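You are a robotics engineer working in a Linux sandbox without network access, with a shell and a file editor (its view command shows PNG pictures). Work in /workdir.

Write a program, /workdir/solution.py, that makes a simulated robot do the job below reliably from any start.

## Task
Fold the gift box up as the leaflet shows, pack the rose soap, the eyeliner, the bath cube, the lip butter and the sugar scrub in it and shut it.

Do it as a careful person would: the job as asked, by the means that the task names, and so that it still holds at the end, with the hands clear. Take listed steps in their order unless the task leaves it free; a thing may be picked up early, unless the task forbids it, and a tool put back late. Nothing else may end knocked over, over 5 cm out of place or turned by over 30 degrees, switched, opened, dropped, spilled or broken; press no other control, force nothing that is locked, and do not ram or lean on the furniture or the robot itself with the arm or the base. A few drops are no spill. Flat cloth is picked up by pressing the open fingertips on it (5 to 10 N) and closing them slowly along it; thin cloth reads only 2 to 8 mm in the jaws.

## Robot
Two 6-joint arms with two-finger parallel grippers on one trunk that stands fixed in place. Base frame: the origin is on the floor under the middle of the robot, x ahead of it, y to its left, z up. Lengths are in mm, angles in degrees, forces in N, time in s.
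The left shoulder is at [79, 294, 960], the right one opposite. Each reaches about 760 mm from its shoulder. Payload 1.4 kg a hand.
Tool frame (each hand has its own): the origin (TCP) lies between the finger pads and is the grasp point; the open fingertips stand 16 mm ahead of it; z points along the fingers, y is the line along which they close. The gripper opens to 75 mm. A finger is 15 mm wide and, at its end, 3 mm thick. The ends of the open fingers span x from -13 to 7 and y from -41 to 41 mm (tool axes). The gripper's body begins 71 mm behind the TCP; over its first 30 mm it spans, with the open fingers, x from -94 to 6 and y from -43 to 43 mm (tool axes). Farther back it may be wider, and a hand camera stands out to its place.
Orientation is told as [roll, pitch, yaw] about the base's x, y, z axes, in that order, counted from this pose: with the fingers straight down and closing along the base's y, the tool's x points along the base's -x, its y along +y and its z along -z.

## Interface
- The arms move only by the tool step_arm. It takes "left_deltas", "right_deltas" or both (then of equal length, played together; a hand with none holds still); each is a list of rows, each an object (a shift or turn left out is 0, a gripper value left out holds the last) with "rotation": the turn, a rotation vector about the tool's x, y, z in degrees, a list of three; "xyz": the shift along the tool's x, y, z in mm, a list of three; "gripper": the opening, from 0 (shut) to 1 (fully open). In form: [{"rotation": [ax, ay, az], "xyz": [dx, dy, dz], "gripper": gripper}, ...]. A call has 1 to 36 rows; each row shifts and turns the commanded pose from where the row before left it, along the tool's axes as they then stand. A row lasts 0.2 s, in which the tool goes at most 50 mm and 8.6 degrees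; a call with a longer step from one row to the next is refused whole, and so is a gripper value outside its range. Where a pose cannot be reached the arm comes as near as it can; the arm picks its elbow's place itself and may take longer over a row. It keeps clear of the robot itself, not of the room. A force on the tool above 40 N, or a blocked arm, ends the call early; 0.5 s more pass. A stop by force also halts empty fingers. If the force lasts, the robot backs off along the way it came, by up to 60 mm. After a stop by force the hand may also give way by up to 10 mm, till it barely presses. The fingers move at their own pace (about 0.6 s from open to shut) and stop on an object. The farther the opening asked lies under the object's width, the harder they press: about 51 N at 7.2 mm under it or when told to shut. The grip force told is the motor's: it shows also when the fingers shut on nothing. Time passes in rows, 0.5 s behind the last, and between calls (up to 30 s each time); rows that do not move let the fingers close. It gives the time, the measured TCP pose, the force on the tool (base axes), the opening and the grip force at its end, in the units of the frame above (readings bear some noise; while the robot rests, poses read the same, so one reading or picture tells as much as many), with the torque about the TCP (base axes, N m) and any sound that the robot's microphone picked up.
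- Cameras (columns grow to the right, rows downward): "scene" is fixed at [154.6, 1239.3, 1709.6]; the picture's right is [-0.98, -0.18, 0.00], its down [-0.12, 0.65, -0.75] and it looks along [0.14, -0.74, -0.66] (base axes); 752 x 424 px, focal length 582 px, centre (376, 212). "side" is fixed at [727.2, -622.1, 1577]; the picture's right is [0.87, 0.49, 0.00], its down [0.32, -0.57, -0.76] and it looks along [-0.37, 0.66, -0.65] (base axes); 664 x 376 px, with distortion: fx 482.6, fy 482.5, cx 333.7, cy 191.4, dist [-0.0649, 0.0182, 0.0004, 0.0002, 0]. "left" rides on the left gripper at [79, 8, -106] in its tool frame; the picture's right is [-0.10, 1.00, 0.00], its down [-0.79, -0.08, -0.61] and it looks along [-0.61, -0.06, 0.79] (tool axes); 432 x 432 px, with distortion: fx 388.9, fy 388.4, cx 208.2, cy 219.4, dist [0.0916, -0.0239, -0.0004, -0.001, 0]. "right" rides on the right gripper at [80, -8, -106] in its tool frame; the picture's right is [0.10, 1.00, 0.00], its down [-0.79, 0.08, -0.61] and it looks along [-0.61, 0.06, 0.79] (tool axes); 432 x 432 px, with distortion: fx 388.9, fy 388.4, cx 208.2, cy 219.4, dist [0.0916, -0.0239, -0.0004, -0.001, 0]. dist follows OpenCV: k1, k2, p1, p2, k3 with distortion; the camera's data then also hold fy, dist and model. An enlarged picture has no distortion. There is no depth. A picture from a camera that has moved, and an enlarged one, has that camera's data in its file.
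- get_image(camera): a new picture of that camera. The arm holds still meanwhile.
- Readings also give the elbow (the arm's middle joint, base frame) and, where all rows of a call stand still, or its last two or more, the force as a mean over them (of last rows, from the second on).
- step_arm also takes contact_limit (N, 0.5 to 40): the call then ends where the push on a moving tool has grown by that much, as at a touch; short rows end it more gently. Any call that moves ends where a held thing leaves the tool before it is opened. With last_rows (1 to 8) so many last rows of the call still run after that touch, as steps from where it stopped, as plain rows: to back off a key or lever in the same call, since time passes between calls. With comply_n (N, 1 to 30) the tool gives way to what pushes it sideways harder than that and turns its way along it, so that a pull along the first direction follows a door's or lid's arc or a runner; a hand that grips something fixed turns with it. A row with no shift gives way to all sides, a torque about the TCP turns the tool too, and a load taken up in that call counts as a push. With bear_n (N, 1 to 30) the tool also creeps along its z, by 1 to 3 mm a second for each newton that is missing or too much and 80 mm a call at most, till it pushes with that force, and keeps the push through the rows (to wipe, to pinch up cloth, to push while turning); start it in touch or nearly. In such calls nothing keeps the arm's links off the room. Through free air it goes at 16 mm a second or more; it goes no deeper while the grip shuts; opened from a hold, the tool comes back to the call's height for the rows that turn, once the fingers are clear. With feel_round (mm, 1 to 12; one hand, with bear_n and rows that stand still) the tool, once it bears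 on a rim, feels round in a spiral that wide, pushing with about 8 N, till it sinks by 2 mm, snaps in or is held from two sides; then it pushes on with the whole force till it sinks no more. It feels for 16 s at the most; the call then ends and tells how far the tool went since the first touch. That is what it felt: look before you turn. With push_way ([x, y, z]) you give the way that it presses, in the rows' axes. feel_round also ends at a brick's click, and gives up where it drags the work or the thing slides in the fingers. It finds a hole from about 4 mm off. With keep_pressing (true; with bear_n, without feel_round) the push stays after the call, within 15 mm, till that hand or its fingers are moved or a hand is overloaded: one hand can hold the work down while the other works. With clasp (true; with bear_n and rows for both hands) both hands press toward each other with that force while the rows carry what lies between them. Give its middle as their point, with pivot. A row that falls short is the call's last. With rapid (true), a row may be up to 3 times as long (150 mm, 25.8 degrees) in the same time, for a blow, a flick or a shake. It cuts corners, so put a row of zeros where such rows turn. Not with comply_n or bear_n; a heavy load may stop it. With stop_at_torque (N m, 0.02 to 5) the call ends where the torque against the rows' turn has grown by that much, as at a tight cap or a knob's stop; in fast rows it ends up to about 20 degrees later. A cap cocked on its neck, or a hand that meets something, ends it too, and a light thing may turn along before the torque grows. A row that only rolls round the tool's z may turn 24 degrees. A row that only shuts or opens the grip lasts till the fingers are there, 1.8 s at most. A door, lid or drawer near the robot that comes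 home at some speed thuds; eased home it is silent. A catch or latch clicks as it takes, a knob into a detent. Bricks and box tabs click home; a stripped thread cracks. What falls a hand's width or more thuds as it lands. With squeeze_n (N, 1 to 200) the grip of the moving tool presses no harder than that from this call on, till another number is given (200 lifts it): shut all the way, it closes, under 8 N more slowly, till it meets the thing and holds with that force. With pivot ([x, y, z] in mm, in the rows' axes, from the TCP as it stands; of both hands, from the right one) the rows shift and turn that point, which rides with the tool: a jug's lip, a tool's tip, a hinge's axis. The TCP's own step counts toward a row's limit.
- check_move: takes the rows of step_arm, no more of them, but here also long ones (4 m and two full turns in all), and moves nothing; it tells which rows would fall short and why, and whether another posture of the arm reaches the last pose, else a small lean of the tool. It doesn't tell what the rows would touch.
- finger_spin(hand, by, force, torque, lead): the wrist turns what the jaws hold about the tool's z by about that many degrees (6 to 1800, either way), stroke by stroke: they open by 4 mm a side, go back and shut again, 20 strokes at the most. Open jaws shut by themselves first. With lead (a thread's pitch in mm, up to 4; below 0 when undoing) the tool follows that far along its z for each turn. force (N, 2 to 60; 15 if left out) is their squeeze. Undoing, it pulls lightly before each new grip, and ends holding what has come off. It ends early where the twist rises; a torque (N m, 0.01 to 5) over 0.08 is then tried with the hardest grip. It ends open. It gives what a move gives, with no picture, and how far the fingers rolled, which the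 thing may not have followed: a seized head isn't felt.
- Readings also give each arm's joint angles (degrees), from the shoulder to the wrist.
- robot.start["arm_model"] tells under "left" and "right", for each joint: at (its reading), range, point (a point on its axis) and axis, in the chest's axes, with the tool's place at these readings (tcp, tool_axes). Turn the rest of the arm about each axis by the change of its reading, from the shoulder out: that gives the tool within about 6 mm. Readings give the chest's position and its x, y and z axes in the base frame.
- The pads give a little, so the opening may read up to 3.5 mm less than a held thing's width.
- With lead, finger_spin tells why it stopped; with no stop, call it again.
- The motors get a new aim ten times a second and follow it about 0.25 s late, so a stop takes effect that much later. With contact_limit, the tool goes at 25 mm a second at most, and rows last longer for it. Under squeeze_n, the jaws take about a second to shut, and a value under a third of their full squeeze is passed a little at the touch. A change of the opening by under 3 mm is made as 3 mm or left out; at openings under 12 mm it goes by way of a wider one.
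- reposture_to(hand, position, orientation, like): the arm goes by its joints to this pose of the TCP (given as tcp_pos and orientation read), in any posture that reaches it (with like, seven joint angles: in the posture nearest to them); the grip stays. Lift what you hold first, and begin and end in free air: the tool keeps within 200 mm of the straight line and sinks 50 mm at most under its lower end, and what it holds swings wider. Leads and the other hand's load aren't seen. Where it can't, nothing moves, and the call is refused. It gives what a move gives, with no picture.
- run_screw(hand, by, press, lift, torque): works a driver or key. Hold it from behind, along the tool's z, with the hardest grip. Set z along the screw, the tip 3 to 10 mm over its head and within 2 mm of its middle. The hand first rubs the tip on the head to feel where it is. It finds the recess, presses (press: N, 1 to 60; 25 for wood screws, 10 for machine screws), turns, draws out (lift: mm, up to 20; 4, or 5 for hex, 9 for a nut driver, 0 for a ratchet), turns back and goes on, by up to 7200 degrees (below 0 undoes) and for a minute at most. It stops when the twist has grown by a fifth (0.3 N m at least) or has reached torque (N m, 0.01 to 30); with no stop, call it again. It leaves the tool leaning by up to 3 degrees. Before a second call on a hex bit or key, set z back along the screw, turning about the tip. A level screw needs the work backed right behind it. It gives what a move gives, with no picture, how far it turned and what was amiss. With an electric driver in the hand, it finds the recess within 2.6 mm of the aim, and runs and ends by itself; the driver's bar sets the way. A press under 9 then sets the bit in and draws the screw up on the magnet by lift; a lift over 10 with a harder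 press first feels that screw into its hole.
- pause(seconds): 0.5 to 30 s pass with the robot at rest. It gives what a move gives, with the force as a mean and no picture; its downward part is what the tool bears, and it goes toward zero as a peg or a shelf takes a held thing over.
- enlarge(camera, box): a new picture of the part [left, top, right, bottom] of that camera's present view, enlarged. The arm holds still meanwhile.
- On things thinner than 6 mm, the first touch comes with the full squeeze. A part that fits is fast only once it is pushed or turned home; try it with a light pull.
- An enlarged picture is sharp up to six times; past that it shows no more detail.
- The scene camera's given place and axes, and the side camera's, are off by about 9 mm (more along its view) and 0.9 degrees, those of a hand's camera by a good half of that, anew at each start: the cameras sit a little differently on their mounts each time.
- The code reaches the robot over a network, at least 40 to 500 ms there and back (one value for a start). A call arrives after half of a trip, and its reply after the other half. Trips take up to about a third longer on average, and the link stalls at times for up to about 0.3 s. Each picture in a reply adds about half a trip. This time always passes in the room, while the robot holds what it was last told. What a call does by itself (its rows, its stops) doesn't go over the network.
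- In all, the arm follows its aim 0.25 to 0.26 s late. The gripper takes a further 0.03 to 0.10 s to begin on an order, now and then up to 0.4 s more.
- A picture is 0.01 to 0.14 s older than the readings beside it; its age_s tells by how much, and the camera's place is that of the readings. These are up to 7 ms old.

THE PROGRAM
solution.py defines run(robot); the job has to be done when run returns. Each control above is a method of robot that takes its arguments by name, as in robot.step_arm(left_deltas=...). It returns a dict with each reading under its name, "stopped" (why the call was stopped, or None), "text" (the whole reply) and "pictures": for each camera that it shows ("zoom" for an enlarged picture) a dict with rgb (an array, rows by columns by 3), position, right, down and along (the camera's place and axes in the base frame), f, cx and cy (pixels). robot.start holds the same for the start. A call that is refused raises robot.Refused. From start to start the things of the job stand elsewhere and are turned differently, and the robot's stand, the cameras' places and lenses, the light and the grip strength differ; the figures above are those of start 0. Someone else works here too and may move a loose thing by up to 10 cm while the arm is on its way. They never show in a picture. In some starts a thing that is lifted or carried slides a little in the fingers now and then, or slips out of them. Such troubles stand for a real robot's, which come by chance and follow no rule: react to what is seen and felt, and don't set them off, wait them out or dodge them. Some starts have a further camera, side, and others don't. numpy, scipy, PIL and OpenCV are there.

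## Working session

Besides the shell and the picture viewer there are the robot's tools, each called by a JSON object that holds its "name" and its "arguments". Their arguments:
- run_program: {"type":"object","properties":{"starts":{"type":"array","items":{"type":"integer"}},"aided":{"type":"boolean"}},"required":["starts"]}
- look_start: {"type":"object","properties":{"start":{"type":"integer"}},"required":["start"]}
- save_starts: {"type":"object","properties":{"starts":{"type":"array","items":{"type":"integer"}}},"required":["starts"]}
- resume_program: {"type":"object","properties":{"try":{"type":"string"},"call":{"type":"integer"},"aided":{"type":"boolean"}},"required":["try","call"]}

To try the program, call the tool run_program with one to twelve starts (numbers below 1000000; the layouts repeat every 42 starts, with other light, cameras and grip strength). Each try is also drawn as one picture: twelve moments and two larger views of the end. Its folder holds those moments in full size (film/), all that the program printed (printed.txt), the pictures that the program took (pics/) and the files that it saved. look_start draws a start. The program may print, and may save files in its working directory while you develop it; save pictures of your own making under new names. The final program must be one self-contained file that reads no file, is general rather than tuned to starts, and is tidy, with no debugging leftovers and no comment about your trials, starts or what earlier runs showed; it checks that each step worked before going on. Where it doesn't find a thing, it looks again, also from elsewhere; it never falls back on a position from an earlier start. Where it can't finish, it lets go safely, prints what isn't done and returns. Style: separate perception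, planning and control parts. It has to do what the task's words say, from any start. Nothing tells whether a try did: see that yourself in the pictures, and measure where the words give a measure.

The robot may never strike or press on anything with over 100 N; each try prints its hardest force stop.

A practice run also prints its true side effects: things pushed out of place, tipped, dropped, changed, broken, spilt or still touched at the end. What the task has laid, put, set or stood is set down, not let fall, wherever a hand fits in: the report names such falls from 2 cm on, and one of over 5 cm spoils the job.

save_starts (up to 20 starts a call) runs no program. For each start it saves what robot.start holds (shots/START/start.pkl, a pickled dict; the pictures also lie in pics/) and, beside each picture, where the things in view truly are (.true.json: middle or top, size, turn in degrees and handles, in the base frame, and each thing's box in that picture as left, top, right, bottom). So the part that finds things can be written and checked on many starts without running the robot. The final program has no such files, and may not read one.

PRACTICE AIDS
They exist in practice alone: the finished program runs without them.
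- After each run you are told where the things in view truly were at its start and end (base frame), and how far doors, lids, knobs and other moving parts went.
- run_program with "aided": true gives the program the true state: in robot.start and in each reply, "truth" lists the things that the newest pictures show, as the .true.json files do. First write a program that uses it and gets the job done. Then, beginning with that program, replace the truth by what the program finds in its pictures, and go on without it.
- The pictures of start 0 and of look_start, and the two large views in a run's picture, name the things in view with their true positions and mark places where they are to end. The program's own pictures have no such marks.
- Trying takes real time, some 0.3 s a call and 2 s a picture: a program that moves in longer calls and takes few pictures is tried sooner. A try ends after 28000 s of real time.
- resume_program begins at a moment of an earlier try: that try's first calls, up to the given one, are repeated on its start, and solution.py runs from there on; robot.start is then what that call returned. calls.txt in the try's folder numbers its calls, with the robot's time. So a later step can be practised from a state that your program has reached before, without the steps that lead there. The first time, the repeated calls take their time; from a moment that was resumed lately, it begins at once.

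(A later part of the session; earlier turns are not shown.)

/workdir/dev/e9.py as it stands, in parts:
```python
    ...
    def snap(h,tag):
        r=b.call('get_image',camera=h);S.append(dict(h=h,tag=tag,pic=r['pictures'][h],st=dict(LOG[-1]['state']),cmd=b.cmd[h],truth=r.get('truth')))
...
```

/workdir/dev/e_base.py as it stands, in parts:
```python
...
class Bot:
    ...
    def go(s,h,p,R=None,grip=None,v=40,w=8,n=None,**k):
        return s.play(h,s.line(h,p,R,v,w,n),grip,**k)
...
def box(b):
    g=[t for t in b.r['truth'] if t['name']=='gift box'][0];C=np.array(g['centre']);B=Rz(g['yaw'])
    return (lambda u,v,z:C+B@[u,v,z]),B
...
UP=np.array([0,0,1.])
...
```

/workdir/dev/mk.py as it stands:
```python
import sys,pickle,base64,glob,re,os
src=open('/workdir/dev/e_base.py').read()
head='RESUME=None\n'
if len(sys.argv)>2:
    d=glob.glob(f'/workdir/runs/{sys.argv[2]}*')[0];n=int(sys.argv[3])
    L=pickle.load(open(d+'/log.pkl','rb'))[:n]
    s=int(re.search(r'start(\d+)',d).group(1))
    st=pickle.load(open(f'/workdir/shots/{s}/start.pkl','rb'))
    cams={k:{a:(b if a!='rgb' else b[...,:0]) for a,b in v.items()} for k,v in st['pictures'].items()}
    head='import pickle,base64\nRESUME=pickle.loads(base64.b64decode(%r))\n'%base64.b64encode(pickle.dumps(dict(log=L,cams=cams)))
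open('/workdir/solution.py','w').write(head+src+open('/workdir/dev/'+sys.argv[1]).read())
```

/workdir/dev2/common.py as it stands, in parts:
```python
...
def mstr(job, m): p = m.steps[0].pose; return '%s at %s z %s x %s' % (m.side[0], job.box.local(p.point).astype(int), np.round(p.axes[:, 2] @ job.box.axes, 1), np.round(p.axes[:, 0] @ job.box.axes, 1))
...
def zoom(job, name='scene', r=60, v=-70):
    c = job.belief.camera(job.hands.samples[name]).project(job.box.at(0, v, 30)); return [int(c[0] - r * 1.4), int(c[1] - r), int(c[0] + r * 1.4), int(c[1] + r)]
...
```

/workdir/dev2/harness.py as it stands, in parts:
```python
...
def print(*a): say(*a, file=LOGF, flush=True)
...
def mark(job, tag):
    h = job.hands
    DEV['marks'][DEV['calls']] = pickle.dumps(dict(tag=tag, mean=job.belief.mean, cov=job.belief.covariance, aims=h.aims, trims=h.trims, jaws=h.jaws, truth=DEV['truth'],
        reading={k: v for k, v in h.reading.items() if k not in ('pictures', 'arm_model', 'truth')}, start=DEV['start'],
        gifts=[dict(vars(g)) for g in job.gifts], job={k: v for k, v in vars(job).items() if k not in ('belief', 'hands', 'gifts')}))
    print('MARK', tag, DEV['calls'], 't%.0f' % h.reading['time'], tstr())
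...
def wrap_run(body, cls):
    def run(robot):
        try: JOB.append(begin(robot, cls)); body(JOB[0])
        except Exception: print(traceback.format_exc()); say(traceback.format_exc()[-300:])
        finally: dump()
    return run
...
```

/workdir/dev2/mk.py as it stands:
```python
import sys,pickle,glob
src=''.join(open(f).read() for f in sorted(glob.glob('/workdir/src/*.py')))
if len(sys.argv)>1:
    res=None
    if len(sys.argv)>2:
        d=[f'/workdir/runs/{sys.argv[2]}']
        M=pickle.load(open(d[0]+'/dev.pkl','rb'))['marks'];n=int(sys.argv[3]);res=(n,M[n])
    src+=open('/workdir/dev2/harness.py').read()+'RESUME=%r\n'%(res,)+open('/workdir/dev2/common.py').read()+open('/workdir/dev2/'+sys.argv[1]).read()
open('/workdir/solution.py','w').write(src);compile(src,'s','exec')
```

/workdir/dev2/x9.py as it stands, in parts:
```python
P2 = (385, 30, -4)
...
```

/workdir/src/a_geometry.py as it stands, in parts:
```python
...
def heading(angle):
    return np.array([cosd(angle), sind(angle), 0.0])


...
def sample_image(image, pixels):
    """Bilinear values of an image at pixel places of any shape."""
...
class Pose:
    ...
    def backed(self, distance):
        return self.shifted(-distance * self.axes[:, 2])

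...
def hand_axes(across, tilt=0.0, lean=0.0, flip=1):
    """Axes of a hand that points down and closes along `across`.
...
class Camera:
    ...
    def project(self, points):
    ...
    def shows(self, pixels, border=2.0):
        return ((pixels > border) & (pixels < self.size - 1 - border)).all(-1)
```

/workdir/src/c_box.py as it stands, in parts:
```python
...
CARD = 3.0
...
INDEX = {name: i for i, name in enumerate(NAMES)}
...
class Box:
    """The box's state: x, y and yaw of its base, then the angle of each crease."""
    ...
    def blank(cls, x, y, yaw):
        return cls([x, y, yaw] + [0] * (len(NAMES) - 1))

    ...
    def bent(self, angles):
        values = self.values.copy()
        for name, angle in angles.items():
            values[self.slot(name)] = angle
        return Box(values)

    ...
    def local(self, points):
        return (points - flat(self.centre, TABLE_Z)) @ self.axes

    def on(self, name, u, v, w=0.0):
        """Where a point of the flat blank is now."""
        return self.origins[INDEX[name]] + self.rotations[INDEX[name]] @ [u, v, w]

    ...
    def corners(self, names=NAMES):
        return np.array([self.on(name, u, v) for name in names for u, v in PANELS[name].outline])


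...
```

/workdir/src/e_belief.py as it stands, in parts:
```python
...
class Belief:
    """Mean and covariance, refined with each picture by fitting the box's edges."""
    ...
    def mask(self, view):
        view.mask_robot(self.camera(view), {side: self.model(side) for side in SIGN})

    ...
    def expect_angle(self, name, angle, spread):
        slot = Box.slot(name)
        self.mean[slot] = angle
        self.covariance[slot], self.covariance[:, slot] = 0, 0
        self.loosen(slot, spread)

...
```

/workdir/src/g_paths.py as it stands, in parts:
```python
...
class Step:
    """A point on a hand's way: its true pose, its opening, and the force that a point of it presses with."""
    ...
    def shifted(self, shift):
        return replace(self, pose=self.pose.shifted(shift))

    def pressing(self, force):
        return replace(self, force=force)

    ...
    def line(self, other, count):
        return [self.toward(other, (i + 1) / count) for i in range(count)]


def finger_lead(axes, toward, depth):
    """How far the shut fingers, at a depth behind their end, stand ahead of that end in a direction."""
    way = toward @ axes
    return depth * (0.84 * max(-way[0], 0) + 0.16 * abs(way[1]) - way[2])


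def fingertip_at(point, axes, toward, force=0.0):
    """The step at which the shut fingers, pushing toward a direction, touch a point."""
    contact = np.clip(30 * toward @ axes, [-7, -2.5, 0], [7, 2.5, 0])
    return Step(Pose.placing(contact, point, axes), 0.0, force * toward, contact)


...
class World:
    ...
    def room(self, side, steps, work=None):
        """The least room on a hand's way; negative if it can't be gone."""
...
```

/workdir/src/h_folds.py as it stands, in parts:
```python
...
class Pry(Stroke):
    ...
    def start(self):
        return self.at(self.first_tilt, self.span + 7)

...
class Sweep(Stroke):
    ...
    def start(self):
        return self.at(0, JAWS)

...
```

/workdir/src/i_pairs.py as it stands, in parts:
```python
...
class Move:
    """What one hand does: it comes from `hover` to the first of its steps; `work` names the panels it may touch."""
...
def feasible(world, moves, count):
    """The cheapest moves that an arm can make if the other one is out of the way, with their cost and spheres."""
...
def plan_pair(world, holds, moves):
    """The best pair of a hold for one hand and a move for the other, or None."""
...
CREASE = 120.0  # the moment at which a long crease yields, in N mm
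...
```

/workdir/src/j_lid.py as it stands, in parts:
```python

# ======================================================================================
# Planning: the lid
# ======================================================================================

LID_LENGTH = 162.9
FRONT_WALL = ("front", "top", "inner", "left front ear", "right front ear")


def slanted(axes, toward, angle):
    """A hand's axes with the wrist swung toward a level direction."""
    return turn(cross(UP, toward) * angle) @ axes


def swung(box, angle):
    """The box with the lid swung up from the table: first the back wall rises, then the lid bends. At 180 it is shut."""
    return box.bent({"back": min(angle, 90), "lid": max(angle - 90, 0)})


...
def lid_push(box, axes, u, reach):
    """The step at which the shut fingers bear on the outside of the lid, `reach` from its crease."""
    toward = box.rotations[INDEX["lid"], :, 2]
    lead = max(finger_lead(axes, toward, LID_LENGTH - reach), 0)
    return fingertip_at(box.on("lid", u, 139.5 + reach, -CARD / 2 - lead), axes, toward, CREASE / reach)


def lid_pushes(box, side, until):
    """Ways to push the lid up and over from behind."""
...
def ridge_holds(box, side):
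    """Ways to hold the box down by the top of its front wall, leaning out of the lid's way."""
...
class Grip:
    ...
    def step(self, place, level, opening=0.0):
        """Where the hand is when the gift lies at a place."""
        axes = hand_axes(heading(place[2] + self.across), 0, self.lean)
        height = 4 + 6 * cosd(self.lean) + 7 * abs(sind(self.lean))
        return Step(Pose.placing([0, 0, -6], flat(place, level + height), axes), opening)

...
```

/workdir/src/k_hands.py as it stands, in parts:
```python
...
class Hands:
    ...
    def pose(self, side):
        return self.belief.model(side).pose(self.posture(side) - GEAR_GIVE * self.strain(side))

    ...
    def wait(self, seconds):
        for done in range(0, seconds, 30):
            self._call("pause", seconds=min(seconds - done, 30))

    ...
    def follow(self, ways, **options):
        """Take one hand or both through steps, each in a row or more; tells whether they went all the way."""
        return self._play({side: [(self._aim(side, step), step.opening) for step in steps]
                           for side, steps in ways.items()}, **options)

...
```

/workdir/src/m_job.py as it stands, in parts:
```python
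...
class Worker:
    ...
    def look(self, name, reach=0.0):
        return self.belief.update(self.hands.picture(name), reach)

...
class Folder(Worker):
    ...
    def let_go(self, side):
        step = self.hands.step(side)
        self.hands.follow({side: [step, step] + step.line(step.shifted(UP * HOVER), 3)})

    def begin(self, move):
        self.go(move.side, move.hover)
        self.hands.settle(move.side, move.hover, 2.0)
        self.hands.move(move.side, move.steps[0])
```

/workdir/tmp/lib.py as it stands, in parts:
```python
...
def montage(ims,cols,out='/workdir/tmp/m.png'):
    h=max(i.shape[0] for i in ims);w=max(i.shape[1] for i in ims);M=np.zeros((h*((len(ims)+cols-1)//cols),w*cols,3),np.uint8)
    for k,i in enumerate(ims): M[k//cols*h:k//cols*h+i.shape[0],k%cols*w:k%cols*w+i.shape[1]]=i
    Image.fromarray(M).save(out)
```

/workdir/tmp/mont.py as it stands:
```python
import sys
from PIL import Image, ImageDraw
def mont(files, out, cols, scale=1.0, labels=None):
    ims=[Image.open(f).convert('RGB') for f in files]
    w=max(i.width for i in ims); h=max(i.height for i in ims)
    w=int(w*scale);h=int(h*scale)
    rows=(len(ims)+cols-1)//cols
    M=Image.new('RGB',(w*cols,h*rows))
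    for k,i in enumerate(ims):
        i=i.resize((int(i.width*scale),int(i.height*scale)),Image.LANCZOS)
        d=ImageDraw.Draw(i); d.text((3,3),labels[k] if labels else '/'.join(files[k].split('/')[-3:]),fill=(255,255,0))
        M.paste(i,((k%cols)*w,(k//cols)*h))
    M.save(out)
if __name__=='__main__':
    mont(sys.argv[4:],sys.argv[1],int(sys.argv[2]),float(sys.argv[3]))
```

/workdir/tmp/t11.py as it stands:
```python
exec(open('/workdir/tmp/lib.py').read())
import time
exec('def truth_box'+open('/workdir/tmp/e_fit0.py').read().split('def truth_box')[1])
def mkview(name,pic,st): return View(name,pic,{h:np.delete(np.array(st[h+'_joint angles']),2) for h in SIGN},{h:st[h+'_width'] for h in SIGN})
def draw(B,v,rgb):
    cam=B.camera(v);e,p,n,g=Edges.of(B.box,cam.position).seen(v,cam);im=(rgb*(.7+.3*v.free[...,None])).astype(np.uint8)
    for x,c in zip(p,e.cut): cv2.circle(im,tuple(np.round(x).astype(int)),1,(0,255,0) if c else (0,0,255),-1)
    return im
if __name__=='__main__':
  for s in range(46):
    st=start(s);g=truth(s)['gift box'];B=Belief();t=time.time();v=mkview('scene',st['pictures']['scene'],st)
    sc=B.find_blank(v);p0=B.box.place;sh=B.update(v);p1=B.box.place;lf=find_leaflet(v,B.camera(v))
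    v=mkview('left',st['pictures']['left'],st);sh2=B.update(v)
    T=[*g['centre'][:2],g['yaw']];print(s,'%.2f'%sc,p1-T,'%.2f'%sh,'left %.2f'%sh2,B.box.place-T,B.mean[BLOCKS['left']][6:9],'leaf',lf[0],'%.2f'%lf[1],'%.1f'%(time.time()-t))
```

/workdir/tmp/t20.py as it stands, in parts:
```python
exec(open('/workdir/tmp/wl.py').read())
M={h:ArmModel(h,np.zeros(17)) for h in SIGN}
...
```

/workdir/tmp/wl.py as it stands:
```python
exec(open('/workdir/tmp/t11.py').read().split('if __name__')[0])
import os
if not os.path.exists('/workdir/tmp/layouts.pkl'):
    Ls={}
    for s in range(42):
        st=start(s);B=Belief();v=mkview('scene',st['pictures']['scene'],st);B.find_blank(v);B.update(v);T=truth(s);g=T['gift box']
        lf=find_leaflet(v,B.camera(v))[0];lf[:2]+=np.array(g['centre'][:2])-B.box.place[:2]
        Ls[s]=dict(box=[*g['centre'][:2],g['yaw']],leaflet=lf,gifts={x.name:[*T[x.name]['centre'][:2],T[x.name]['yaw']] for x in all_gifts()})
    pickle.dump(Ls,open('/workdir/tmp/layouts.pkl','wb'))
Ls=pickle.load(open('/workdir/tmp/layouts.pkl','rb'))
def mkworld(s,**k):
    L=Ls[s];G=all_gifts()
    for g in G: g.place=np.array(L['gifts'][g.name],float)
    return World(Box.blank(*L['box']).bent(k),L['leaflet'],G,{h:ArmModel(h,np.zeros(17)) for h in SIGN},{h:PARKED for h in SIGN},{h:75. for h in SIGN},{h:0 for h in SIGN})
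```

{"name": "resume_program", "arguments": {"try": "045_start4", "call": 269, "aided": true}}

```text
start 4: the program ran to its end; ended at 977 s after 206 calls; force stops 0; side effects: none; picture: runs/046_start4/film.png
truly, at the start (base frame, mm): gift box middle [408.0, 129.0, 741.0], turned 10.0 degrees; rose soap middle [372.0, -152.0, 750.0], turned -37.0 degrees; gift box inside top [408.0, 131.0, 743.0], turned 10.0 degrees; eyeliner middle [457.0, -295.0, 749.0], turned -119.0 degrees; bath cube middle [518.0, -200.0, 750.0], turned 8.0 degrees; lip butter middle [617.0, -216.0, 749.0], turned -14.0 degrees; sugar scrub middle [325.0, -222.0, 750.0], turned 90.0 degrees; gift box left side middle [301.0, 111.0, 741.0], turned to -0.0 degrees (shut 90.0, open 0.0); gift box left front ear middle [321.0, 0.0, 741.0], turned to -0.0 degrees (shut 90.0, open 0.0); gift box front wall middle [428.0, 18.0, 741.0], turned to -0.0 degrees (shut 90.0, open 0.0); gift box left back ear middle [282.0, 221.0, 741.0], turned to 0.0 degrees (shut 90.0, open 0.0); gift box wall top middle [433.0, -12.0, 741.0], turned to -0.0 degrees (shut 90.0, open 0.0); gift box back wall middle [388.0, 241.0, 741.0], turned to -0.0 degrees (shut 90.0, open 0.0); gift box inner wall middle [438.0, -41.0, 741.0], turned to -0.0 degrees (shut 90.0, open 0.0); gift box right side middle [514.0, 148.0, 741.0], turned to -0.0 degrees (shut 90.0, open 0.0); gift box right front ear middle [534.0, 37.0, 741.0], turned to -0.0 degrees (shut 90.0, open 0.0)
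truly, at the end (base frame, mm): gift box middle [397.0, 43.0, 741.0], turned -2.0 degrees; rose soap middle [370.0, 77.0, 753.0], turned -2.0 degrees; gift box inside top [397.0, 45.0, 743.0], turned -2.0 degrees; eyeliner middle [397.0, -6.0, 752.0], turned 178.0 degrees; bath cube middle [431.0, 76.0, 753.0], turned -2.0 degrees; lip butter middle [368.0, 35.0, 753.0], turned 27.0 degrees; sugar scrub middle [425.0, 32.0, 753.0], turned 88.0 degrees; gift box right side middle [478.0, 41.0, 768.0], turned to 89.2 degrees (shut 90.0, open 0.0); gift box inner wall middle [394.0, -36.0, 769.0], turned to 91.3 degrees (shut 90.0, open 0.0); gift box right back ear middle [452.0, 128.0, 768.0], turned to 84.7 degrees (shut 90.0, open 0.0); gift box left side middle [315.0, 46.0, 768.0], turned to 89.2 degrees (shut 90.0, open 0.0); gift box left back ear middle [346.0, 130.0, 768.0], turned to 85.4 degrees (shut 90.0, open 0.0); gift box back wall middle [400.0, 152.0, 757.0], turned to 35.0 degrees (shut 90.0, open 0.0); gift box right lid wing middle [479.0, 229.0, 837.0], turned to 89.3 degrees (shut 90.0, open 0.0); gift box lid middle [402.0, 240.0, 818.0], turned to -0.3 degrees (shut 90.0, open 0.0); gift box left lid wing middle [327.0, 234.0, 837.0], turned to 94.7 degrees (shut 90.0, open 0.0)
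truly, parts that move: gift box left side turns from 90 (shut) to 0 (open) degrees: -0 at the start, -0 to 89.2 on the way, 89.2 at the end; gift box left front ear turns from 90 (shut) to 0 (open) degrees: -0 at the start, -0 to 90 on the way, 89.6 at the end; gift box front wall turns from 90 (shut) to 0 (open) degrees: -0 at the start, -0 to 90.5 on the way, 89.5 at the end; gift box left back ear turns from 90 (shut) to 0 (open) degrees: 0 at the start, 0 to 86.8 on the way, 85.4 at the end; gift box wall top turns from 90 (shut) to 0 (open) degrees: -0 at the start, -0 to 89.7 on the way, 87.9 at the end; gift box back wall turns from 90 (shut) to 0 (open) degrees: -0 at the start, -0.5 to 35.2 on the way, 35 at the end; gift box inner wall turns from 90 (shut) to 0 (open) degrees: -0 at the start, -0 to 120.1 on the way, 91.3 at the end; gift box right side turns from 90 (shut) to 0 (open) degrees: -0 at the start, -0 to 89.2 on the way, 89.2 at the end
```

```bash
cd /workdir; grep -v -E "move #|touch #|let_go #" runs/046_start4/log.txt | sed -E 's/ +/ /g; s/(fro|inn|lfe|rfe|top)=[0-9]* ?//g; s/insist //; s/ t[0-9]+ / /' | cut -c1-135 | head -120
```

```text
drag [413.7 116.5 5.3] l at [ 0 40 3] z [ 0. 0. -1.] x [0. 1. 0.]
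 drag #274 l [-32.2 -35.4 5.1] tilt0.3 F [ 2 5 14] w75.0/75 g0 | 394,49,-1 lbe=85 ls=89 rbe=84 rs=89 
 look #276 left 0.51 [-4.6 -4.8 -0.2] 
dragged [ 3.4 13.2 2.8]
 look #278 left 0.47 [-3.3 -4.5 -0.2] 
Pry left wing ang -0 in 2 top 40 lean -15 flip -1 K 3.2 to 40
 #282 l [-92. 239.5 19.6] tilt40.1 F [-5 3 10] w29.8/29 g0 | 392,46,0 lbe=85 ls=89 lw=2 rbe=84 rs=89
 #283 l [-102.1 244.1 79.7] tilt-2.8 F [ 2 0 -1] w75.0/75 g0 | 393,45,-1 lbe=85 ls=89 lw=2 rbe=84 rs=89
 look #284 left 0.98 [-4. 0.4 0. ] 
 look #286 left 0.98 [-3.6 0.8 0.1] 
Pry left wing ang 3 in 2 top 40 lean -15 flip -1 K 3.3 to 43
 #290 l [-96.7 241.7 24.3] tilt41.2 F [-6 3 12] w40.8/29 g10 | 392,45,0 lbe=85 ls=89 lw=44 rbe=84 rs=89
 #291 l [-102.5 243.4 78. ] tilt-3.1 F [2 0 1] w75.0/75 g0 | 393,44,0 lbe=85 ls=89 lw=18 rbe=84 rs=89
 look #292 left 0.96 [-3.4 0.1 -0.5] 
 look #294 left 0.98 [-3.5 0.1 -0.6] 
Pry left wing ang 17 in 2 top 40 lean -15 flip -1 K 3.3 to 57
 #298 l [-94.6 244. 23.9] tilt41.5 F [ 1 1 15] w39.1/27 g14 | 392,44,0 lbe=85 ls=89 lw=63 rbe=84 rs=89
 #299 l [-100.9 243.9 76.2] tilt-3.2 F [ 1 -1 -1] w75.0/75 g0 | 392,44,0 lbe=85 ls=89 lw=30 rbe=84 rs=89
 look #300 left 0.98 [-4.1 0.4 -0.1] 
 look #302 left 0.98 [-3.9 0.3 -0.1] 
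Pry left wing ang 29 in 2 top 40 lean -15 flip -1 K 3.3 to 69
 #307 l [-87.3 242. 17.7] tilt39.4 F [-4 2 10] w23.6/24 g1 | 390,44,1 lbe=85 ls=89 lw=96 rbe=84 rs=89
 #308 l [-99.9 244.9 79.2] tilt-3.8 F [ 2 -1 0] w75.0/75 g0 | 391,44,1 lbe=85 ls=89 lw=47 rbe=84 rs=89
 look #309 left 0.92 [-3.8 0.7 -0.3] 
 look #311 left 0.69 [-3.7 1. -0.3] 
Sweep left wing ang 46 in 37 top 35 lean 0 flip -1 K 3.4 to 150
 #315 l [-63.8 209.8 13. ] tilt38.4 F [-3 1 11] w6.5/6 g6 | 394,42,-1 lbe=85 ls=89 lw=128 rbe=84 rs=89
 #317 l [-79.4 211.8 74.8] tilt0.2 F [ 2 0 -1] w75.0/75 g0 | 395,42,-1 lbe=85 ls=89 lw=75 rbe=84 rs=89
 look #318 left 0.80 [-3.6 1.7 -0.5] 
 look #320 left 0.92 [-3.5 0.9 -0.6] 
Sweep left wing ang 74 in 49 top 35 lean 0 flip -1 K 3.1 to 150
 #325 l [-45.9 235.1 12.8] tilt36.5 F [-4 2 14] w13.1/13 g0 | 395,42,-1 lbe=85 ls=89 lw=161 rbe=84 rs=89
 #327 l [-65.4 239. 75.6] tilt0.1 F [ 1 0 -2] w75.0/75 g0 | 396,42,-2 lbe=85 ls=89 lw=95 rbe=84 rs=89
 look #328 left 0.56 [-4.4 3.4 0.2] 
MARK left wing 328 396,42,-2 lbe=85 ls=89 lw=95 rbe=84 rs=89
 look #330 left 0.79 [-4.1 0.9 0.2] 
Pry right wing ang -0 in 2 top 50 lean 0 flip 1 K 1.1 to 50
 #334 l [ 96. 212.3 22.4] tilt51.3 F [ 4 2 17] w40.5/29 g16 | 397,41,-2 lbe=85 ls=89 lw=95 rbe=84 rs=89 rw=54
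 #335 l [100.7 212.5 75. ] tilt-3.5 F [-5 0 1] w75.0/75 g0 | 396,41,-2 lbe=85 ls=89 lw=95 rbe=84 rs=89 rw=24
 look #336 left 0.81 [-4.2 2.7 -0.1] 
 look #338 left 0.82 [-4. 2.6 -0.1] 
Pry right wing ang 24 in 2 top 50 lean 0 flip 1 K 1.1 to 74
 #344 l [ 90.3 210. 21.3] tilt51.2 F [ 0 0 16] w33.7/26 g12 | 397,41,-2 lbe=85 ls=89 lw=95 rbe=84 rs=89 rw=83
 #345 l [ 95.6 212.3 76. ] tilt-3.5 F [-5 1 0] w75.0/75 g0 | 396,41,-2 lbe=85 ls=89 lw=95 rbe=84 rs=89 rw=42
 look #346 left 0.75 [-3.4 1.5 0. ] 
 look #348 left 0.87 [-3.2 1. 0.1] 
Sweep right wing ang 41 in 34 top 45 lean 0 flip 1 K 1.3 to 150
 #354 l [ 55.6 236. 12.1] tilt46.5 F [-2 2 19] w7.7/3 g26 | 396,41,-2 lbe=85 ls=89 lw=95 rbe=84 rs=89 rw=154
 #356 l [ 79. 239.2 77.1] tilt-0.2 F [-4 0 0] w74.8/75 g0 | 396,41,-2 lbe=85 ls=89 lw=95 rbe=84 rs=89 rw=89
 look #357 left 0.71 [-0.7 2.3 1.5] 
MARK right wing 357 396,41,-2 lbe=85 ls=89 lw=95 rbe=84 rs=89 rw=89
 look #359 left 0.79 [-1.1 0.8 1. ] 
Pry tuck ang 0 in 2 top 50 lean 0 flip 1 K 1.8 to 50
 #364 l [-25.7 317.4 24. ] tilt49.7 F [ 1 7 19] w41.0/29 g12 | 396,42,-2 lbe=85 ls=89 lw=95 rbe=84 rs=89 rw=89 tuc=53
 #365 l [-27.1 326.5 74.7] tilt-2.9 F [ 0 0 -2] w75.0/75 g0 | 396,42,-2 lbe=85 ls=89 lw=95 rbe=84 rs=89 rw=89 tuc=23
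 look #366 left 0.84 [-6.1 0.1 -0. ] 
 look #368 left 0.83 [-5.9 0.4 -0. ] 
Pry tuck ang 23 in 2 top 50 lean 0 flip 1 K 1.8 to 73
 #374 l [-25.4 316.2 22.4] tilt49.4 F [ 1 3 21] w35.5/25 g11 | 396,44,-2 lbe=85 ls=89 lw=95 rbe=84 rs=89 rw=89 tuc=80
 #375 l [-27.3 325.7 75.6] tilt-3.5 F [-1 0 -2] w74.6/75 g0 | 396,44,-2 lbe=85 ls=89 lw=95 rbe=84 rs=89 rw=89 tuc=40
 look #376 left 0.80 [-6.5 0.5 -0.1] 
 look #378 left 0.76 [-6.4 0.8 -0.1] 
Sweep tuck ang 39 in 33 top 45 lean 0 flip 1 K 1.9 to 112
 #383 l [-25.5 279.1 17.7] tilt43.2 F [ 3 3 20] w28.7/30 g0 | 397,44,-2 lbe=85 ls=89 lw=95 rbe=84 rs=89 rw=89 tuc=125
 #384 l [-27.6 307.5 75.8] tilt0.5 F [-1 0 0] w75.0/75 g0 | 397,44,-2 lbe=85 ls=89 lw=95 rbe=84 rs=89 rw=89 tuc=65
 look #385 left 0.76 [-6.1 0. 0.2] 
MARK tuck 385 397,44,-2 lbe=85 ls=89 lw=95 rbe=84 rs=89 rw=89 tuc=65
lift 0.3s r at [ 0 -19 3] z [ 0. 0. -1.] x [-0.9 0.5 0. ] l at [ 0 311 20] z [ 0.3 -0.4 -0.9] x [-1. -0.1 -0.2] 6.0
 hold #393 r [ 0.4 -20.4 4.8] tilt-0.8 F [ 1 2 21] w0.0/0 g42 | 397,44,-2 lbe=85 ls=89 rbe=84 rs=89 tuc=65
 #398 l [ -1.9 275.8 124.5] tilt2.4 F [ 1 0 -2] w2.6/0 g18 | 396,44,-2 lbe=85 ls=89 lw=95 lid=12 rs=89 tuc=61
 #399 l [ -1.8 182.4 210.6] tilt19.7 F [3 0 0] w2.6/0 g19 | 396,44,-2 lbe=87 ls=89 lid=11 rbe=87 rs=89 tuc=45
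 #401 l [ -2.6 270.2 131.4] tilt4.3 F [-2 -1 0] w2.6/0 g18 | 396,44,-1 lbe=85 ls=89 lw=95 lid=2 rs=89 tuc=63
 #402 l [-20.3 267.6 176.9] tilt4.2 F [-2 0 -1] w23.5/24 g0 | 396,44,-1 bac=19 lbe=85 ls=89 rbe=85 rs=89 tuc=64
 look #403 left 0.84 [-5.6 0.2 -0.9] 
MARK lifted 403 396,44,-1 bac=19 lbe=85 ls=89 rbe=85 rs=89 tuc=64
stand l at [ 0 276 7] z [ 0. -0.6 -0.8] x [-0. -0.8 0.6] 11.536593560749665
 lift #407 l [ -2.9 218.3 128.6] tilt0.3 F [ 3 2 -1] w0.0/0 g45 | 396,44,-1 ls=89 lw=95 lid=6 rs=89 rw=89 tuc=64
 lift #408 l [ -5.5 91.7 177. ] tilt0.5 F [ 2 1 -1] w0.0/0 g45 | 396,44,-1 ls=89 lw=95 lid=9 rs=89 rw=89 tuc=64
 lift #410 l [ -1.5 255.3 79.2] tilt0.0 F [-1 -2 1] w0.0/0 g45 | 396,44,-1 ls=89 lw=95 rs=89 rw=89 tuc=64
 look #413 right 0.67 [-2.4 0.8 -1.3] 
MARK stood 413 396,44,-1 ls=89 lw=95 rs=89 rw=89 tuc=64
pack rose soap 0.0s right 90 0 34.68193924056936
 gripped #418 r [ -15.1 -196.5 2.4] tilt-0.0 F [ 0 -1 0] w39.6/0 g16 | 396,44,-1 bac=35 lbe=85 ls=89 rbe=85 rs=89 tuc=64
 pack #419 r [-28.5 34.8 39.9] tilt-0.1 F [ 1 2 -1] w39.6/0 g15 | 396,44,-1 bac=35 lbe=85 ls=89 rbe=85 rs=89 
rise 0.023457685937842143
 pack #423 r [-26. 33.4 74.8] tilt-0.1 F [4 4 0] w48.6/49 g0 | 396,44,-1 bac=35 lbe=85 ls=89 lw=95 rbe=85 rs=89 
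 look #424 right 0.41 [-2.4 0.8 -1.3] bac+15
laid [-26.6 33.5 13. ] -2.0 0
pack eyeliner 0.0s right 270 0 -63.31806075943064
 gripped #429 r [ 73.7 -335.1 2.5] tilt-0.3 F [0 0 0] w19.6/0 g18 | 396,44,-1 lbe=85 ls=89 lw=95 rbe=85 rs=89 tuc=64
 pack #430 r [ -3. -48.5 38.6] tilt0.0 F [ 0 -1 1] w19.6/0 g17 | 396,44,-1 bac=35 lbe=85 ls=89 lw=95 rbe=85 rs=89 rw=89 
rise 0.7049435514892366
 pack #434 r [ 1.9 -44. 78.1] tilt0.2 F [ 0 1 -2] w28.6/29 g0 | 397,43,-2 bac=35 lbe=85 ls=89 lw=95 rbe=85 rs=89 rw=89 
 look #435 right 0.42 [-3.4 1.8 -0.3] bac+15
laid [ 1.7 -49. 12. ] 178.0 0
pack bath cube 0.0s right 90 15 -10.318060759430637
 gripped #443 r [ 135.8 -236.4 8.1] tilt-0.4 F [-1 0 0] w35.5/0 g15 | 397,43,-2 bac=35 lbe=85 ls=89 rbe=85 rs=89 tuc=64
 pack #444 r [34.4 36.2 43.1] tilt0.5 F [0 2 0] w35.5/0 g15 | 397,43,-2 bac=35 lbe=85 ls=89 rbe=85 rs=89 rw=89 
rise 2.916940090000935
 pack #451 r [35.9 35.7 84.3] tilt-0.2 F [4 5 1] w44.5/44 g0 | 397,43,-2 bac=35 lbe=85 ls=89 rbe=85 rs=89 rw=89 
 look #452 right 0.44 [-3.4 1.8 -0.3] bac+15
laid [32.8 34.2 13. ] -2.0 0
pack lip butter 0.1s right 150 30 41.68193924056936
 gripped #458 r [ 232.4 -246.8 7.7] tilt-0.1 F [3 1 2] w37.1/0 g14 | 397,43,-2 bac=35 ls=89 lw=95 rbe=85 rs=89 tuc=64
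 pack #459 r [-29.3 -5.1 42.9] tilt0.2 F [0 1 1] w37.1/0 g13 | 397,43,-2 bac=35 lbe=85 ls=89 lw=95 rbe=85 rs=89 
rise 0.902812191915018
 pack #462 r [-29.1 -2.4 82.4] tilt0.6 F [ 0 -1 -1] w46.1/46 g0 | 397,43,-2 bac=35 lbe=85 ls=89 lw=95 rbe=85 rs=89 
 look #463 right 0.62 [-4.6 1.9 0.3] bac+14
laid [-28.7 -9. 13. ] 27.0 0
pack sugar scrub 0.2s right 90 15 -1.6614720393991433
 gripped #468 r [ -64.1 -265.4 5.7] tilt0.2 F [-1 1 0] w41.1/0 g12 | 397,43,-2 bac=35 lbe=85 ls=89 lw=95 rbe=85 rs=89 tuc=64
 pack #469 r [26.8 -9.1 44.5] tilt-0.2 F [0 0 1] w41.1/0 g11 | 397,43,-2 bac=35 lbe=85 ls=89 rbe=85 rs=89 rw=89 
rise 0.2589465760117946
 pack #474 r [29.4 -8.9 78.1] tilt-0.1 F [-3 -3 0] w50.2/50 g0 | 397,43,-2 bac=35 lbe=85 ls=89 rbe=85 rs=89 rw=89 
 look #475 right 0.63 [-4.2 1.4 0.6] bac+14
laid [ 28.4 -10. 13. ] 88.0 0
MARK packed 475 397,43,-2 bac=35 lbe=85 ls=89 rbe=85 rs=89 rw=89 
```

```bash
cd /workdir
python3 - <<'E'
p='src/j_lid.py';s=open(p).read()
a=s.index('\n\n# ======================================================================================\n# Planning: the gifts')
s=s[:a]+'''

def tuck_pushes(box, side, peak=108):
    """Ways to push the tuck in while the lid is held half shut, and to go down with it till its end is in the box."""
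    first = box["back"] + box["lid"]
    keys = [(first, angle, 30) for angle in np.linspace(box["tuck"] - 28, peak, 10)]
    keys += [(angle, peak, reach) for angle, reach in np.linspace((first, 30), (TUCKED, 20), 8)[1:]]
    boxes = [swung(box, angle).bent({"tuck": tuck}) for angle, tuck, _ in keys]
    moves = []
    for u, yaw, slant in itertools.product((0, -25, 25), range(0, 360, 30), (28, 20, 36)):
        axes = slanted(box.axes @ hand_axes(heading(yaw)), -box.axes[:, 1], slant)
        steps = [fingertip_at(b.on("tuck", u, 302.4 + reach, -CARD / 2), axes, b.rotations[INDEX["tuck"], :, 2],
                              CREASE / reach * np.clip((tuck - box["tuck"]) / 70, 0, 1)) for b, (_, tuck, reach) in zip(boxes, keys)]
        lead = finger_lead(axes, box.axes[:, 1], 30)
        if lead < -4:
            moves.append(Move(side, steps[0].shifted(UP * 25), steps, ("tuck", "lid") + FRONT_WALL,
                              0.1 * abs(u) + 0.3 * abs(slant - 28) + 0.5 * lead, boxes))
    return moves
'''+s[a:]
s=s.replace('LID_LENGTH = 162.9\n','LID_LENGTH = 162.9\nHALF_SHUT, TUCKED = 155.0, 171.0\n')
open(p,'w').write(s)
E
cat > dev2/x10.py <<'E'
def body(job):
    h = job.hands; job.belief.expect_angle('back', 35, 2); box = job.box
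    hold, move = plan_pair(job.world, ridge_holds(box, 'right'), lid_pushes(box, 'left', 145)); print('shut', mstr(job, hold), mstr(job, move))
    job.hold(hold); job.begin(move)
    for a, b in ((0, 13), (13, 19), (19, 22), (22, 25)): h.follow({'left': move.steps[a:b]})
    ax = move.steps[-1].pose.axes; u = box.local(move.steps[-1].pose.point)[0]
    h.follow({'left': [lid_push(swung(box, 145), ax, u, s) for s in np.linspace(130, 55, 6)]})
    snap(job, 'scene', 'a', zoom(job, 'scene', 70, 0))
    st = h.step('right'); h.follow({'right': [st, st] + st.line(Step(st.pose.backed(100), 0), 4)})
    h.follow({'left': [lid_push(swung(box, a), ax, u, 55) for a in np.linspace(145, HALF_SHUT, 4)]})
    job.belief.expect_angle('back', 90, 3); job.belief.expect_angle('lid', HALF_SHUT - 90, 3); job.ax, job.u = ax, u; mark(job, 'half')
    m = min(feasible(job.world, [m for m in tuck_pushes(job.box, 'right') if m.room(job.world) > 0], 10), key=lambda x: x[0])[1]; print('tuck', mstr(job, m))
    job.go('right', m.hover); job.look('right'); job.begin(m)
    h.follow({'right': m.steps[:6]}); h.follow({'right': m.steps[6:10]}); snap(job, 'side', 'b', zoom(job, 'side', 45, -30))
    for a, b in ((10, 14), (14, 17)):
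        h.follow({'right': m.steps[a:b], 'left': [lid_push(bx, ax, u, 55) for bx in m.boxes[a:b]]})
    snap(job, 'side', 'c', zoom(job, 'side', 45, -30))
    st = h.step('right'); h.follow({'right': [st, st] + st.line(st.shifted(-40 * box.axes[:, 1] + 50 * UP), 4)}); mark(job, 'tucked')
    h.follow({'left': [lid_push(swung(box, TUCKED + 2), ax, u, s).pressing(-4 * UP) for s in np.linspace(55, 135, 6)]})
    h.follow({'left': [lid_push(swung(box, a), ax, u, 135).pressing(-6 * UP) for a in np.linspace(TUCKED + 2, 180, 6)]}); h.wait(4)
    job.let_go('left'); h.wait(10); snap(job, 'side', 'd', zoom(job, 'side', 45, -30)); mark(job, 'shut')
run = wrap_run(body, Folder)
E
python3 dev2/mk.py x10.py 046_start4 475 && python3 tmp/fake.py 4 && cut -c1-110 tmp/log.txt | grep -v -E "move|touch"
```

```text
shut r at [  0 -80  57] z [-0.   0.5 -0.9] x [-1.  0.  0.] l at [  1 264  63] z [ 0.  -0.6 -0.8] x [-0.5 -0.7 
  hold #483 t987 r [   2.2 -107.9   22.2] tilt-19.3 F [-3 -3  0] w0.0/0 g0 | 397,43,-2 
  body #487 t995 l [ -1.5 107.  180.8] tilt17.0 F [0 1 2] w0.0/0 g45 | 397,43,-2 
  body #488 t997 l [ -1.4  40.6 168.7] tilt14.8 F [0 1 2] w0.0/0 g45 | 397,43,-2 
  body #489 t998 l [ -1.   13.6 151.2] tilt12.8 F [0 1 2] w0.0/0 g45 | 397,43,-2 
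  body #490 t1000 l [ -1.1  -8.8 127.5] tilt10.7 F [0 1 2] w0.0/0 g45 | 397,43,-2 
  body #491 t1001 l [-0.1 51.3 83.8] tilt-10.7 F [0 1 2] w0.0/0 g45 | 397,43,-2 
  body #493 t1003 r [  -1.9 -141.   116.4] tilt-19.3 F [-3 -3  0] w0.0/0 g0 | 397,43,-2 
  body #494 t1005 l [-0.8 43.3 76.6] tilt-10.5 F [0 1 2] w0.0/0 g45 | 397,43,-2 
MARK half 494 t1005 397,43,-2 
tuck r at [ -1 -84 122] z [-0.   0.5 -0.9] x [-0.5  0.8  0.4]
  body #499 t1012 r [  1.8 -87.1  97.6] tilt-13.6 F [-3 -3  0] w0.0/0 g0 | 397,43,-2 
  body #500 t1014 r [  1.2 -66.4  94.5] tilt-14.3 F [-3 -3  0] w0.0/0 g0 | 397,43,-2 
  body #502 t1015 r [  1.3 -68.3  77.8] tilt-14.6 F [-3 -3  0] w0.0/0 g0 | 397,43,-2 
  body #502 t1015 l [-0.6 36.7 69.7] tilt-10.4 F [0 1 2] w0.0/0 g45 | 397,43,-2 
  body #503 t1016 r [  1.4 -67.6  65.6] tilt-15.0 F [-3 -3  0] w0.0/0 g0 | 397,43,-2 
  body #503 t1016 l [-1.1 33.  64. ] tilt-10.3 F [0 1 2] w0.0/0 g45 | 397,43,-2 
  body #505 t1018 r [   1.9 -107.5  115.7] tilt-15.0 F [-3 -3  0] w0.0/0 g0 | 397,43,-2 
MARK tucked 505 t1018 397,43,-2 
  body #506 t1020 l [ -1.3 -41.8  68.1] tilt9.8 F [0 1 2] w0.0/0 g45 | 397,43,-2 
  body #507 t1022 l [ -1.6 -39.5  48.2] tilt9.3 F [0 1 2] w0.0/0 g45 | 397,43,-2 
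  let_go #509 t1024 l [ -3.2 -34.7 120.7] tilt9.5 F [0 1 2] w0.0/0 g45 | 397,43,-2 
MARK shut 511 t1024 397,43,-2 
```

{"name": "resume_program", "arguments": {"try": "046_start4", "call": 475, "aided": true}}

```text
start 4: the program ran to its end; ended at 1047 s after 37 calls; force stops 0; side effects: none; picture: runs/047_start4/film.png
truly, at the start (base frame, mm): gift box middle [408.0, 129.0, 741.0], turned 10.0 degrees; rose soap middle [372.0, -152.0, 750.0], turned -37.0 degrees; gift box inside top [408.0, 131.0, 743.0], turned 10.0 degrees; eyeliner middle [457.0, -295.0, 749.0], turned -119.0 degrees; bath cube middle [518.0, -200.0, 750.0], turned 8.0 degrees; lip butter middle [617.0, -216.0, 749.0], turned -14.0 degrees; sugar scrub middle [325.0, -222.0, 750.0], turned 90.0 degrees; gift box left side middle [301.0, 111.0, 741.0], turned to -0.0 degrees (shut 90.0, open 0.0); gift box left front ear middle [321.0, 0.0, 741.0], turned to -0.0 degrees (shut 90.0, open 0.0); gift box front wall middle [428.0, 18.0, 741.0], turned to -0.0 degrees (shut 90.0, open 0.0); gift box left back ear middle [282.0, 221.0, 741.0], turned to 0.0 degrees (shut 90.0, open 0.0); gift box wall top middle [433.0, -12.0, 741.0], turned to -0.0 degrees (shut 90.0, open 0.0); gift box back wall middle [388.0, 241.0, 741.0], turned to -0.0 degrees (shut 90.0, open 0.0); gift box inner wall middle [438.0, -41.0, 741.0], turned to -0.0 degrees (shut 90.0, open 0.0); gift box right side middle [514.0, 148.0, 741.0], turned to -0.0 degrees (shut 90.0, open 0.0); gift box right front ear middle [534.0, 37.0, 741.0], turned to -0.0 degrees (shut 90.0, open 0.0)
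truly, at the end (base frame, mm): gift box middle [396.0, 36.0, 741.0], turned -2.0 degrees; rose soap middle [370.0, 71.0, 753.0], turned -2.0 degrees; gift box inside top [396.0, 38.0, 743.0], turned -2.0 degrees; eyeliner middle [397.0, -13.0, 752.0], turned 178.0 degrees; bath cube middle [431.0, 70.0, 753.0], turned -2.0 degrees; lip butter middle [367.0, 28.0, 753.0], turned 26.0 degrees; sugar scrub middle [424.0, 25.0, 753.0], turned 88.0 degrees; gift box wall top middle [394.0, -48.0, 795.0], turned to 87.8 degrees (shut 90.0, open 0.0); gift box lid middle [396.0, 41.0, 791.0], turned to 92.1 degrees (shut 90.0, open 0.0); gift box front wall middle [394.0, -51.0, 768.0], turned to 89.5 degrees (shut 90.0, open 0.0); gift box inner wall middle [394.0, -44.0, 769.0], turned to 91.4 degrees (shut 90.0, open 0.0); gift box lid flap middle [394.0, -40.0, 766.0], turned to 88.2 degrees (shut 90.0, open 0.0); gift box right front ear middle [446.0, -49.0, 768.0], turned to 89.6 degrees (shut 90.0, open 0.0); gift box left front ear middle [342.0, -46.0, 768.0], turned to 89.6 degrees (shut 90.0, open 0.0); gift box left lid wing middle [321.0, 40.0, 770.0], turned to 94.3 degrees (shut 90.0, open 0.0); gift box left side middle [315.0, 38.0, 768.0], turned to 89.5 degrees (shut 90.0, open 0.0)
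truly, parts that move: gift box left side turns from 90 (shut) to 0 (open) degrees: -0 at the start, -0 to 89.5 on the way, 89.5 at the end; gift box left front ear turns from 90 (shut) to 0 (open) degrees: -0 at the start, -0 to 89.6 on the way, 89.6 at the end; gift box front wall turns from 90 (shut) to 0 (open) degrees: -0 at the start, -0 to 90.4 on the way, 89.5 at the end; gift box left back ear turns from 90 (shut) to 0 (open) degrees: 0 at the start, 0 to 90 on the way, 89.5 at the end; gift box wall top turns from 90 (shut) to 0 (open) degrees: -0 at the start, -0 to 88 on the way, 87.8 at the end; gift box back wall turns from 90 (shut) to 0 (open) degrees: -0 at the start, -0.1 to 90.5 on the way, 89 at the end; gift box inner wall turns from 90 (shut) to 0 (open) degrees: -0 at the start, -0 to 91.4 on the way, 91.4 at the end; gift box right side turns from 90 (shut) to 0 (open) degrees: -0 at the start, -0 to 89.2 on the way, 89.2 at the end
```

```bash
cd /workdir; grep -v -E "move #|touch #" runs/047_start4/log.txt | sed -E 's/ +/ /g; s/(fro|inn|lfe|rfe|top)=[0-9]* ?//g; s/insist //; s/ t[0-9]+ / /' | cut -c1-150 | head -60; ls runs/047_start4
```

```text
shut r at [ 0 -80 57] z [-0. 0.5 -0.9] x [-1. 0. 0.] l at [ 1 264 63] z [ 0. -0.6 -0.8] x [-0.5 -0.7 0.5]
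 hold #483 r [ 0.4 -79.8 57.7] tilt-28.1 F [-2 0 18] w0.0/0 g0 | 397,43,-2 bac=35 lbe=85 ls=89 rbe=85 rs=89 
 body #487 l [ -2.9 107.5 179.5] tilt16.7 F [3 0 0] w0.0/0 g45 | 397,43,-2 ls=89 lw=95 lid=6 rw=89 tuc=64
 body #488 l [ -2.2 42.6 168.5] tilt14.4 F [-2 2 0] w0.0/0 g45 | 397,43,-2 ls=89 lw=95 lid=23 rw=89 tuc=64
 body #489 l [ -3.2 13.1 151.7] tilt12.8 F [-2 2 0] w0.0/0 g46 | 397,43,-2 ls=89 lw=95 lid=38 rw=89 tuc=64
 body #490 l [ -3.7 -9.6 128.3] tilt10.5 F [-2 2 0] w0.0/0 g46 | 397,43,-2 ls=89 lw=95 lid=53 rw=89 tuc=64
 body #491 l [-2.9 47.7 86.4] tilt-10.8 F [-1 0 3] w0.0/0 g46 | 397,43,-2 bac=90 lbe=90 lw=95 lid=54 tuc=64
 body #493 r [ -0.7 -127.4 142.4] tilt-28.0 F [-3 0 0] w0.0/0 g0 | 397,43,-2 bac=90 lbe=90 ls=89 lw=95 lid=54 rbe=90 rw=89 tuc=64
 body #494 l [-3.5 42. 78.2] tilt-10.6 F [1 2 2] w0.0/0 g45 | 397,43,-2 bac=90 lbe=90 ls=89 lw=95 lid=64 rbe=90 rw=89 tuc=64
MARK half 494 397,43,-2 bac=90 lbe=90 ls=89 lw=95 lid=64 rbe=90 rw=89 tuc=64
tuck r at [ -1 -84 122] z [-0. 0.5 -0.9] x [-0.5 0.8 0.4]
 look #496 right 0.63 [-4.4 1.7 0.5] lbe-6 rbe-6
 body #500 r [ 0.9 -88.2 98.4] tilt-13.4 F [-3 -2 1] w0.0/0 g0 | 397,43,-2 bac=90 lbe=90 lw=95 lid=66 rbe=90 tuc=70
 body #501 r [ 1.3 -70.4 94.1] tilt-13.4 F [-1 -2 1] w0.0/0 g0 | 397,44,-2 bac=85 lbe=89 lw=95 lid=71 rbe=89 tuc=96
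 body #503 r [ 2.1 -75.6 74.7] tilt-13.4 F [-1 -3 1] w0.0/0 g0 | 397,44,-2 bac=87 lbe=89 lid=79 tuc=100
 body #503 l [-4. 36.3 70. ] tilt-9.9 F [-2 2 2] w0.0/0 g45 | 397,44,-2 bac=87 lbe=89 lid=79 tuc=100
 body #504 r [ 1.6 -76.1 60.7] tilt-13.4 F [ 1 -3 2] w0.0/0 g0 | 397,44,-2 bac=88 lbe=90 lid=83 tuc=103
 body #504 l [-2.8 35.6 66.3] tilt-9.9 F [1 2 4] w0.0/0 g45 | 397,44,-2 bac=88 lbe=90 lid=83 tuc=103
 body #506 r [ 1.7 -115.1 109.7] tilt-13.3 F [ 0 0 -1] w0.0/0 g0 | 397,44,-2 bac=89 lbe=90 lw=94 lid=83 rbe=90 rw=89 tuc=94
MARK tucked 506 397,44,-2 bac=89 lbe=90 lw=94 lid=83 rbe=90 rw=89 tuc=94
 body #507 l [ -4.1 -43.2 67.3] tilt9.5 F [ 1 0 -1] w0.0/0 g45 | 396,36,-2 lw=94 lid=88 rw=89 tuc=92
 body #508 l [ -4.4 -41.3 53.5] tilt8.6 F [-1 4 10] w0.0/0 g45 | 396,36,-2 ls=90 lw=94 lid=92 tuc=88
 let_go #510 l [ -8.5 -36.4 123.6] tilt8.1 F [ 0 0 -2] w0.0/0 g45 | 396,36,-2 ls=90 lw=94 lid=92 tuc=88
MARK shut 512 396,36,-2 ls=90 lw=94 lid=92 tuc=88
calls.txt
dev.pkl
film
film.png
log.txt
pics
printed.txt
s001_a.png
s002_b.png
s003_c.png
s004_d.png
solution.py
```

```bash
cd /workdir
python3 tmp/mont.py tmp/m.png 2 0.75 runs/047_start4/s00*.png
```

```text
(no output)
```

View /workdir/tmp/m.png

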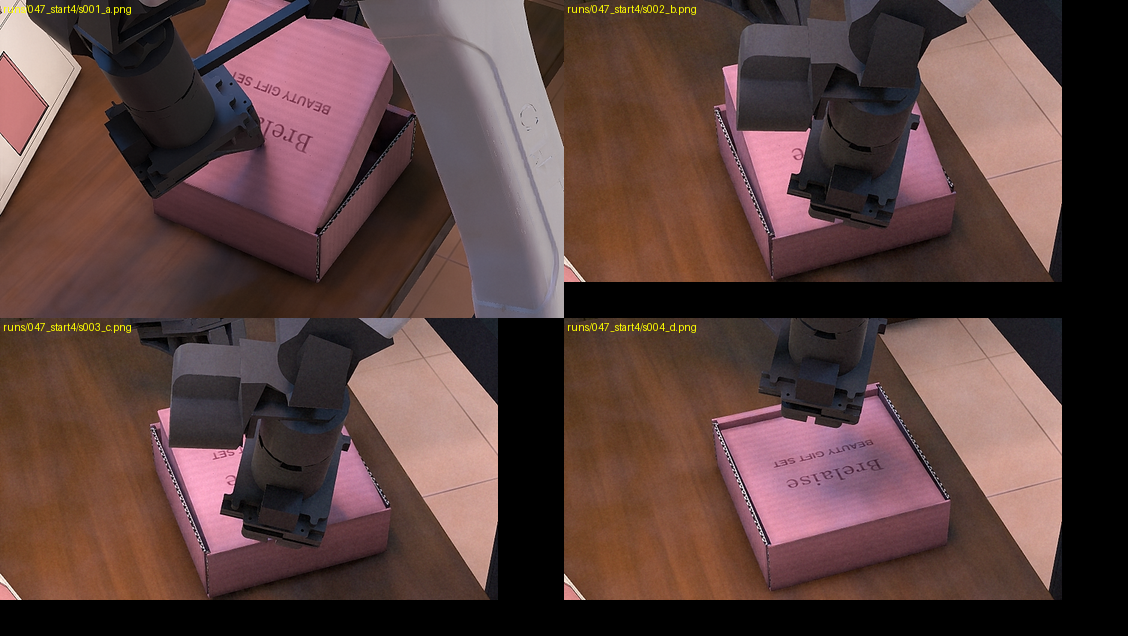

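```bash
cd /workdir; cat > tmp/t34.py <<'E'
exec(open('/workdir/tmp/wl.py').read())
ims=[]
xs=np.arange(1000,100,-6.);ys=np.arange(800,-700,-6.);P=np.stack([*np.meshgrid(xs,ys,indexing='ij'),np.full((len(xs),len(ys)),740.)],-1)
def px(p): return (int((800-p[1])/6),int((1000-p[0])/6))
for s in (0,1,7,8,10,12,13,14,15,16,20,21,22,23,24,25,26,29,31,33,35,37,39,11,3):
    st=start(s);out=np.zeros(P.shape,np.float32);W=np.zeros(P.shape[:2])
    for n in ('scene','side'):
        v=mkview(n,st['pictures'][n],st);Belief().mask(v);p=v.told.project(P);w=v.told.shows(p)*(0.02+sample_image(v.free,p))*(1 if n=='scene' else .15);out+=sample_image(v.rgb,p)*w[...,None];W+=w
    im=np.ascontiguousarray((255*(out/(W[...,None]+1e-6)/255)**.75).astype(np.uint8))
    cv2.rectangle(im,px((560,-180)),px((340,-330)),(0,255,0),1);cv2.polylines(im,[np.array([px(p) for p in Box.blank(385,30,-4).corners(['base'])])],True,(0,0,255),1)
    cv2.putText(im,str(s),(2,12),0,.45,(255,0,0));ims.append(im)
montage(ims,5)
E
python3 tmp/t34.py
```

```text
(no output)
```

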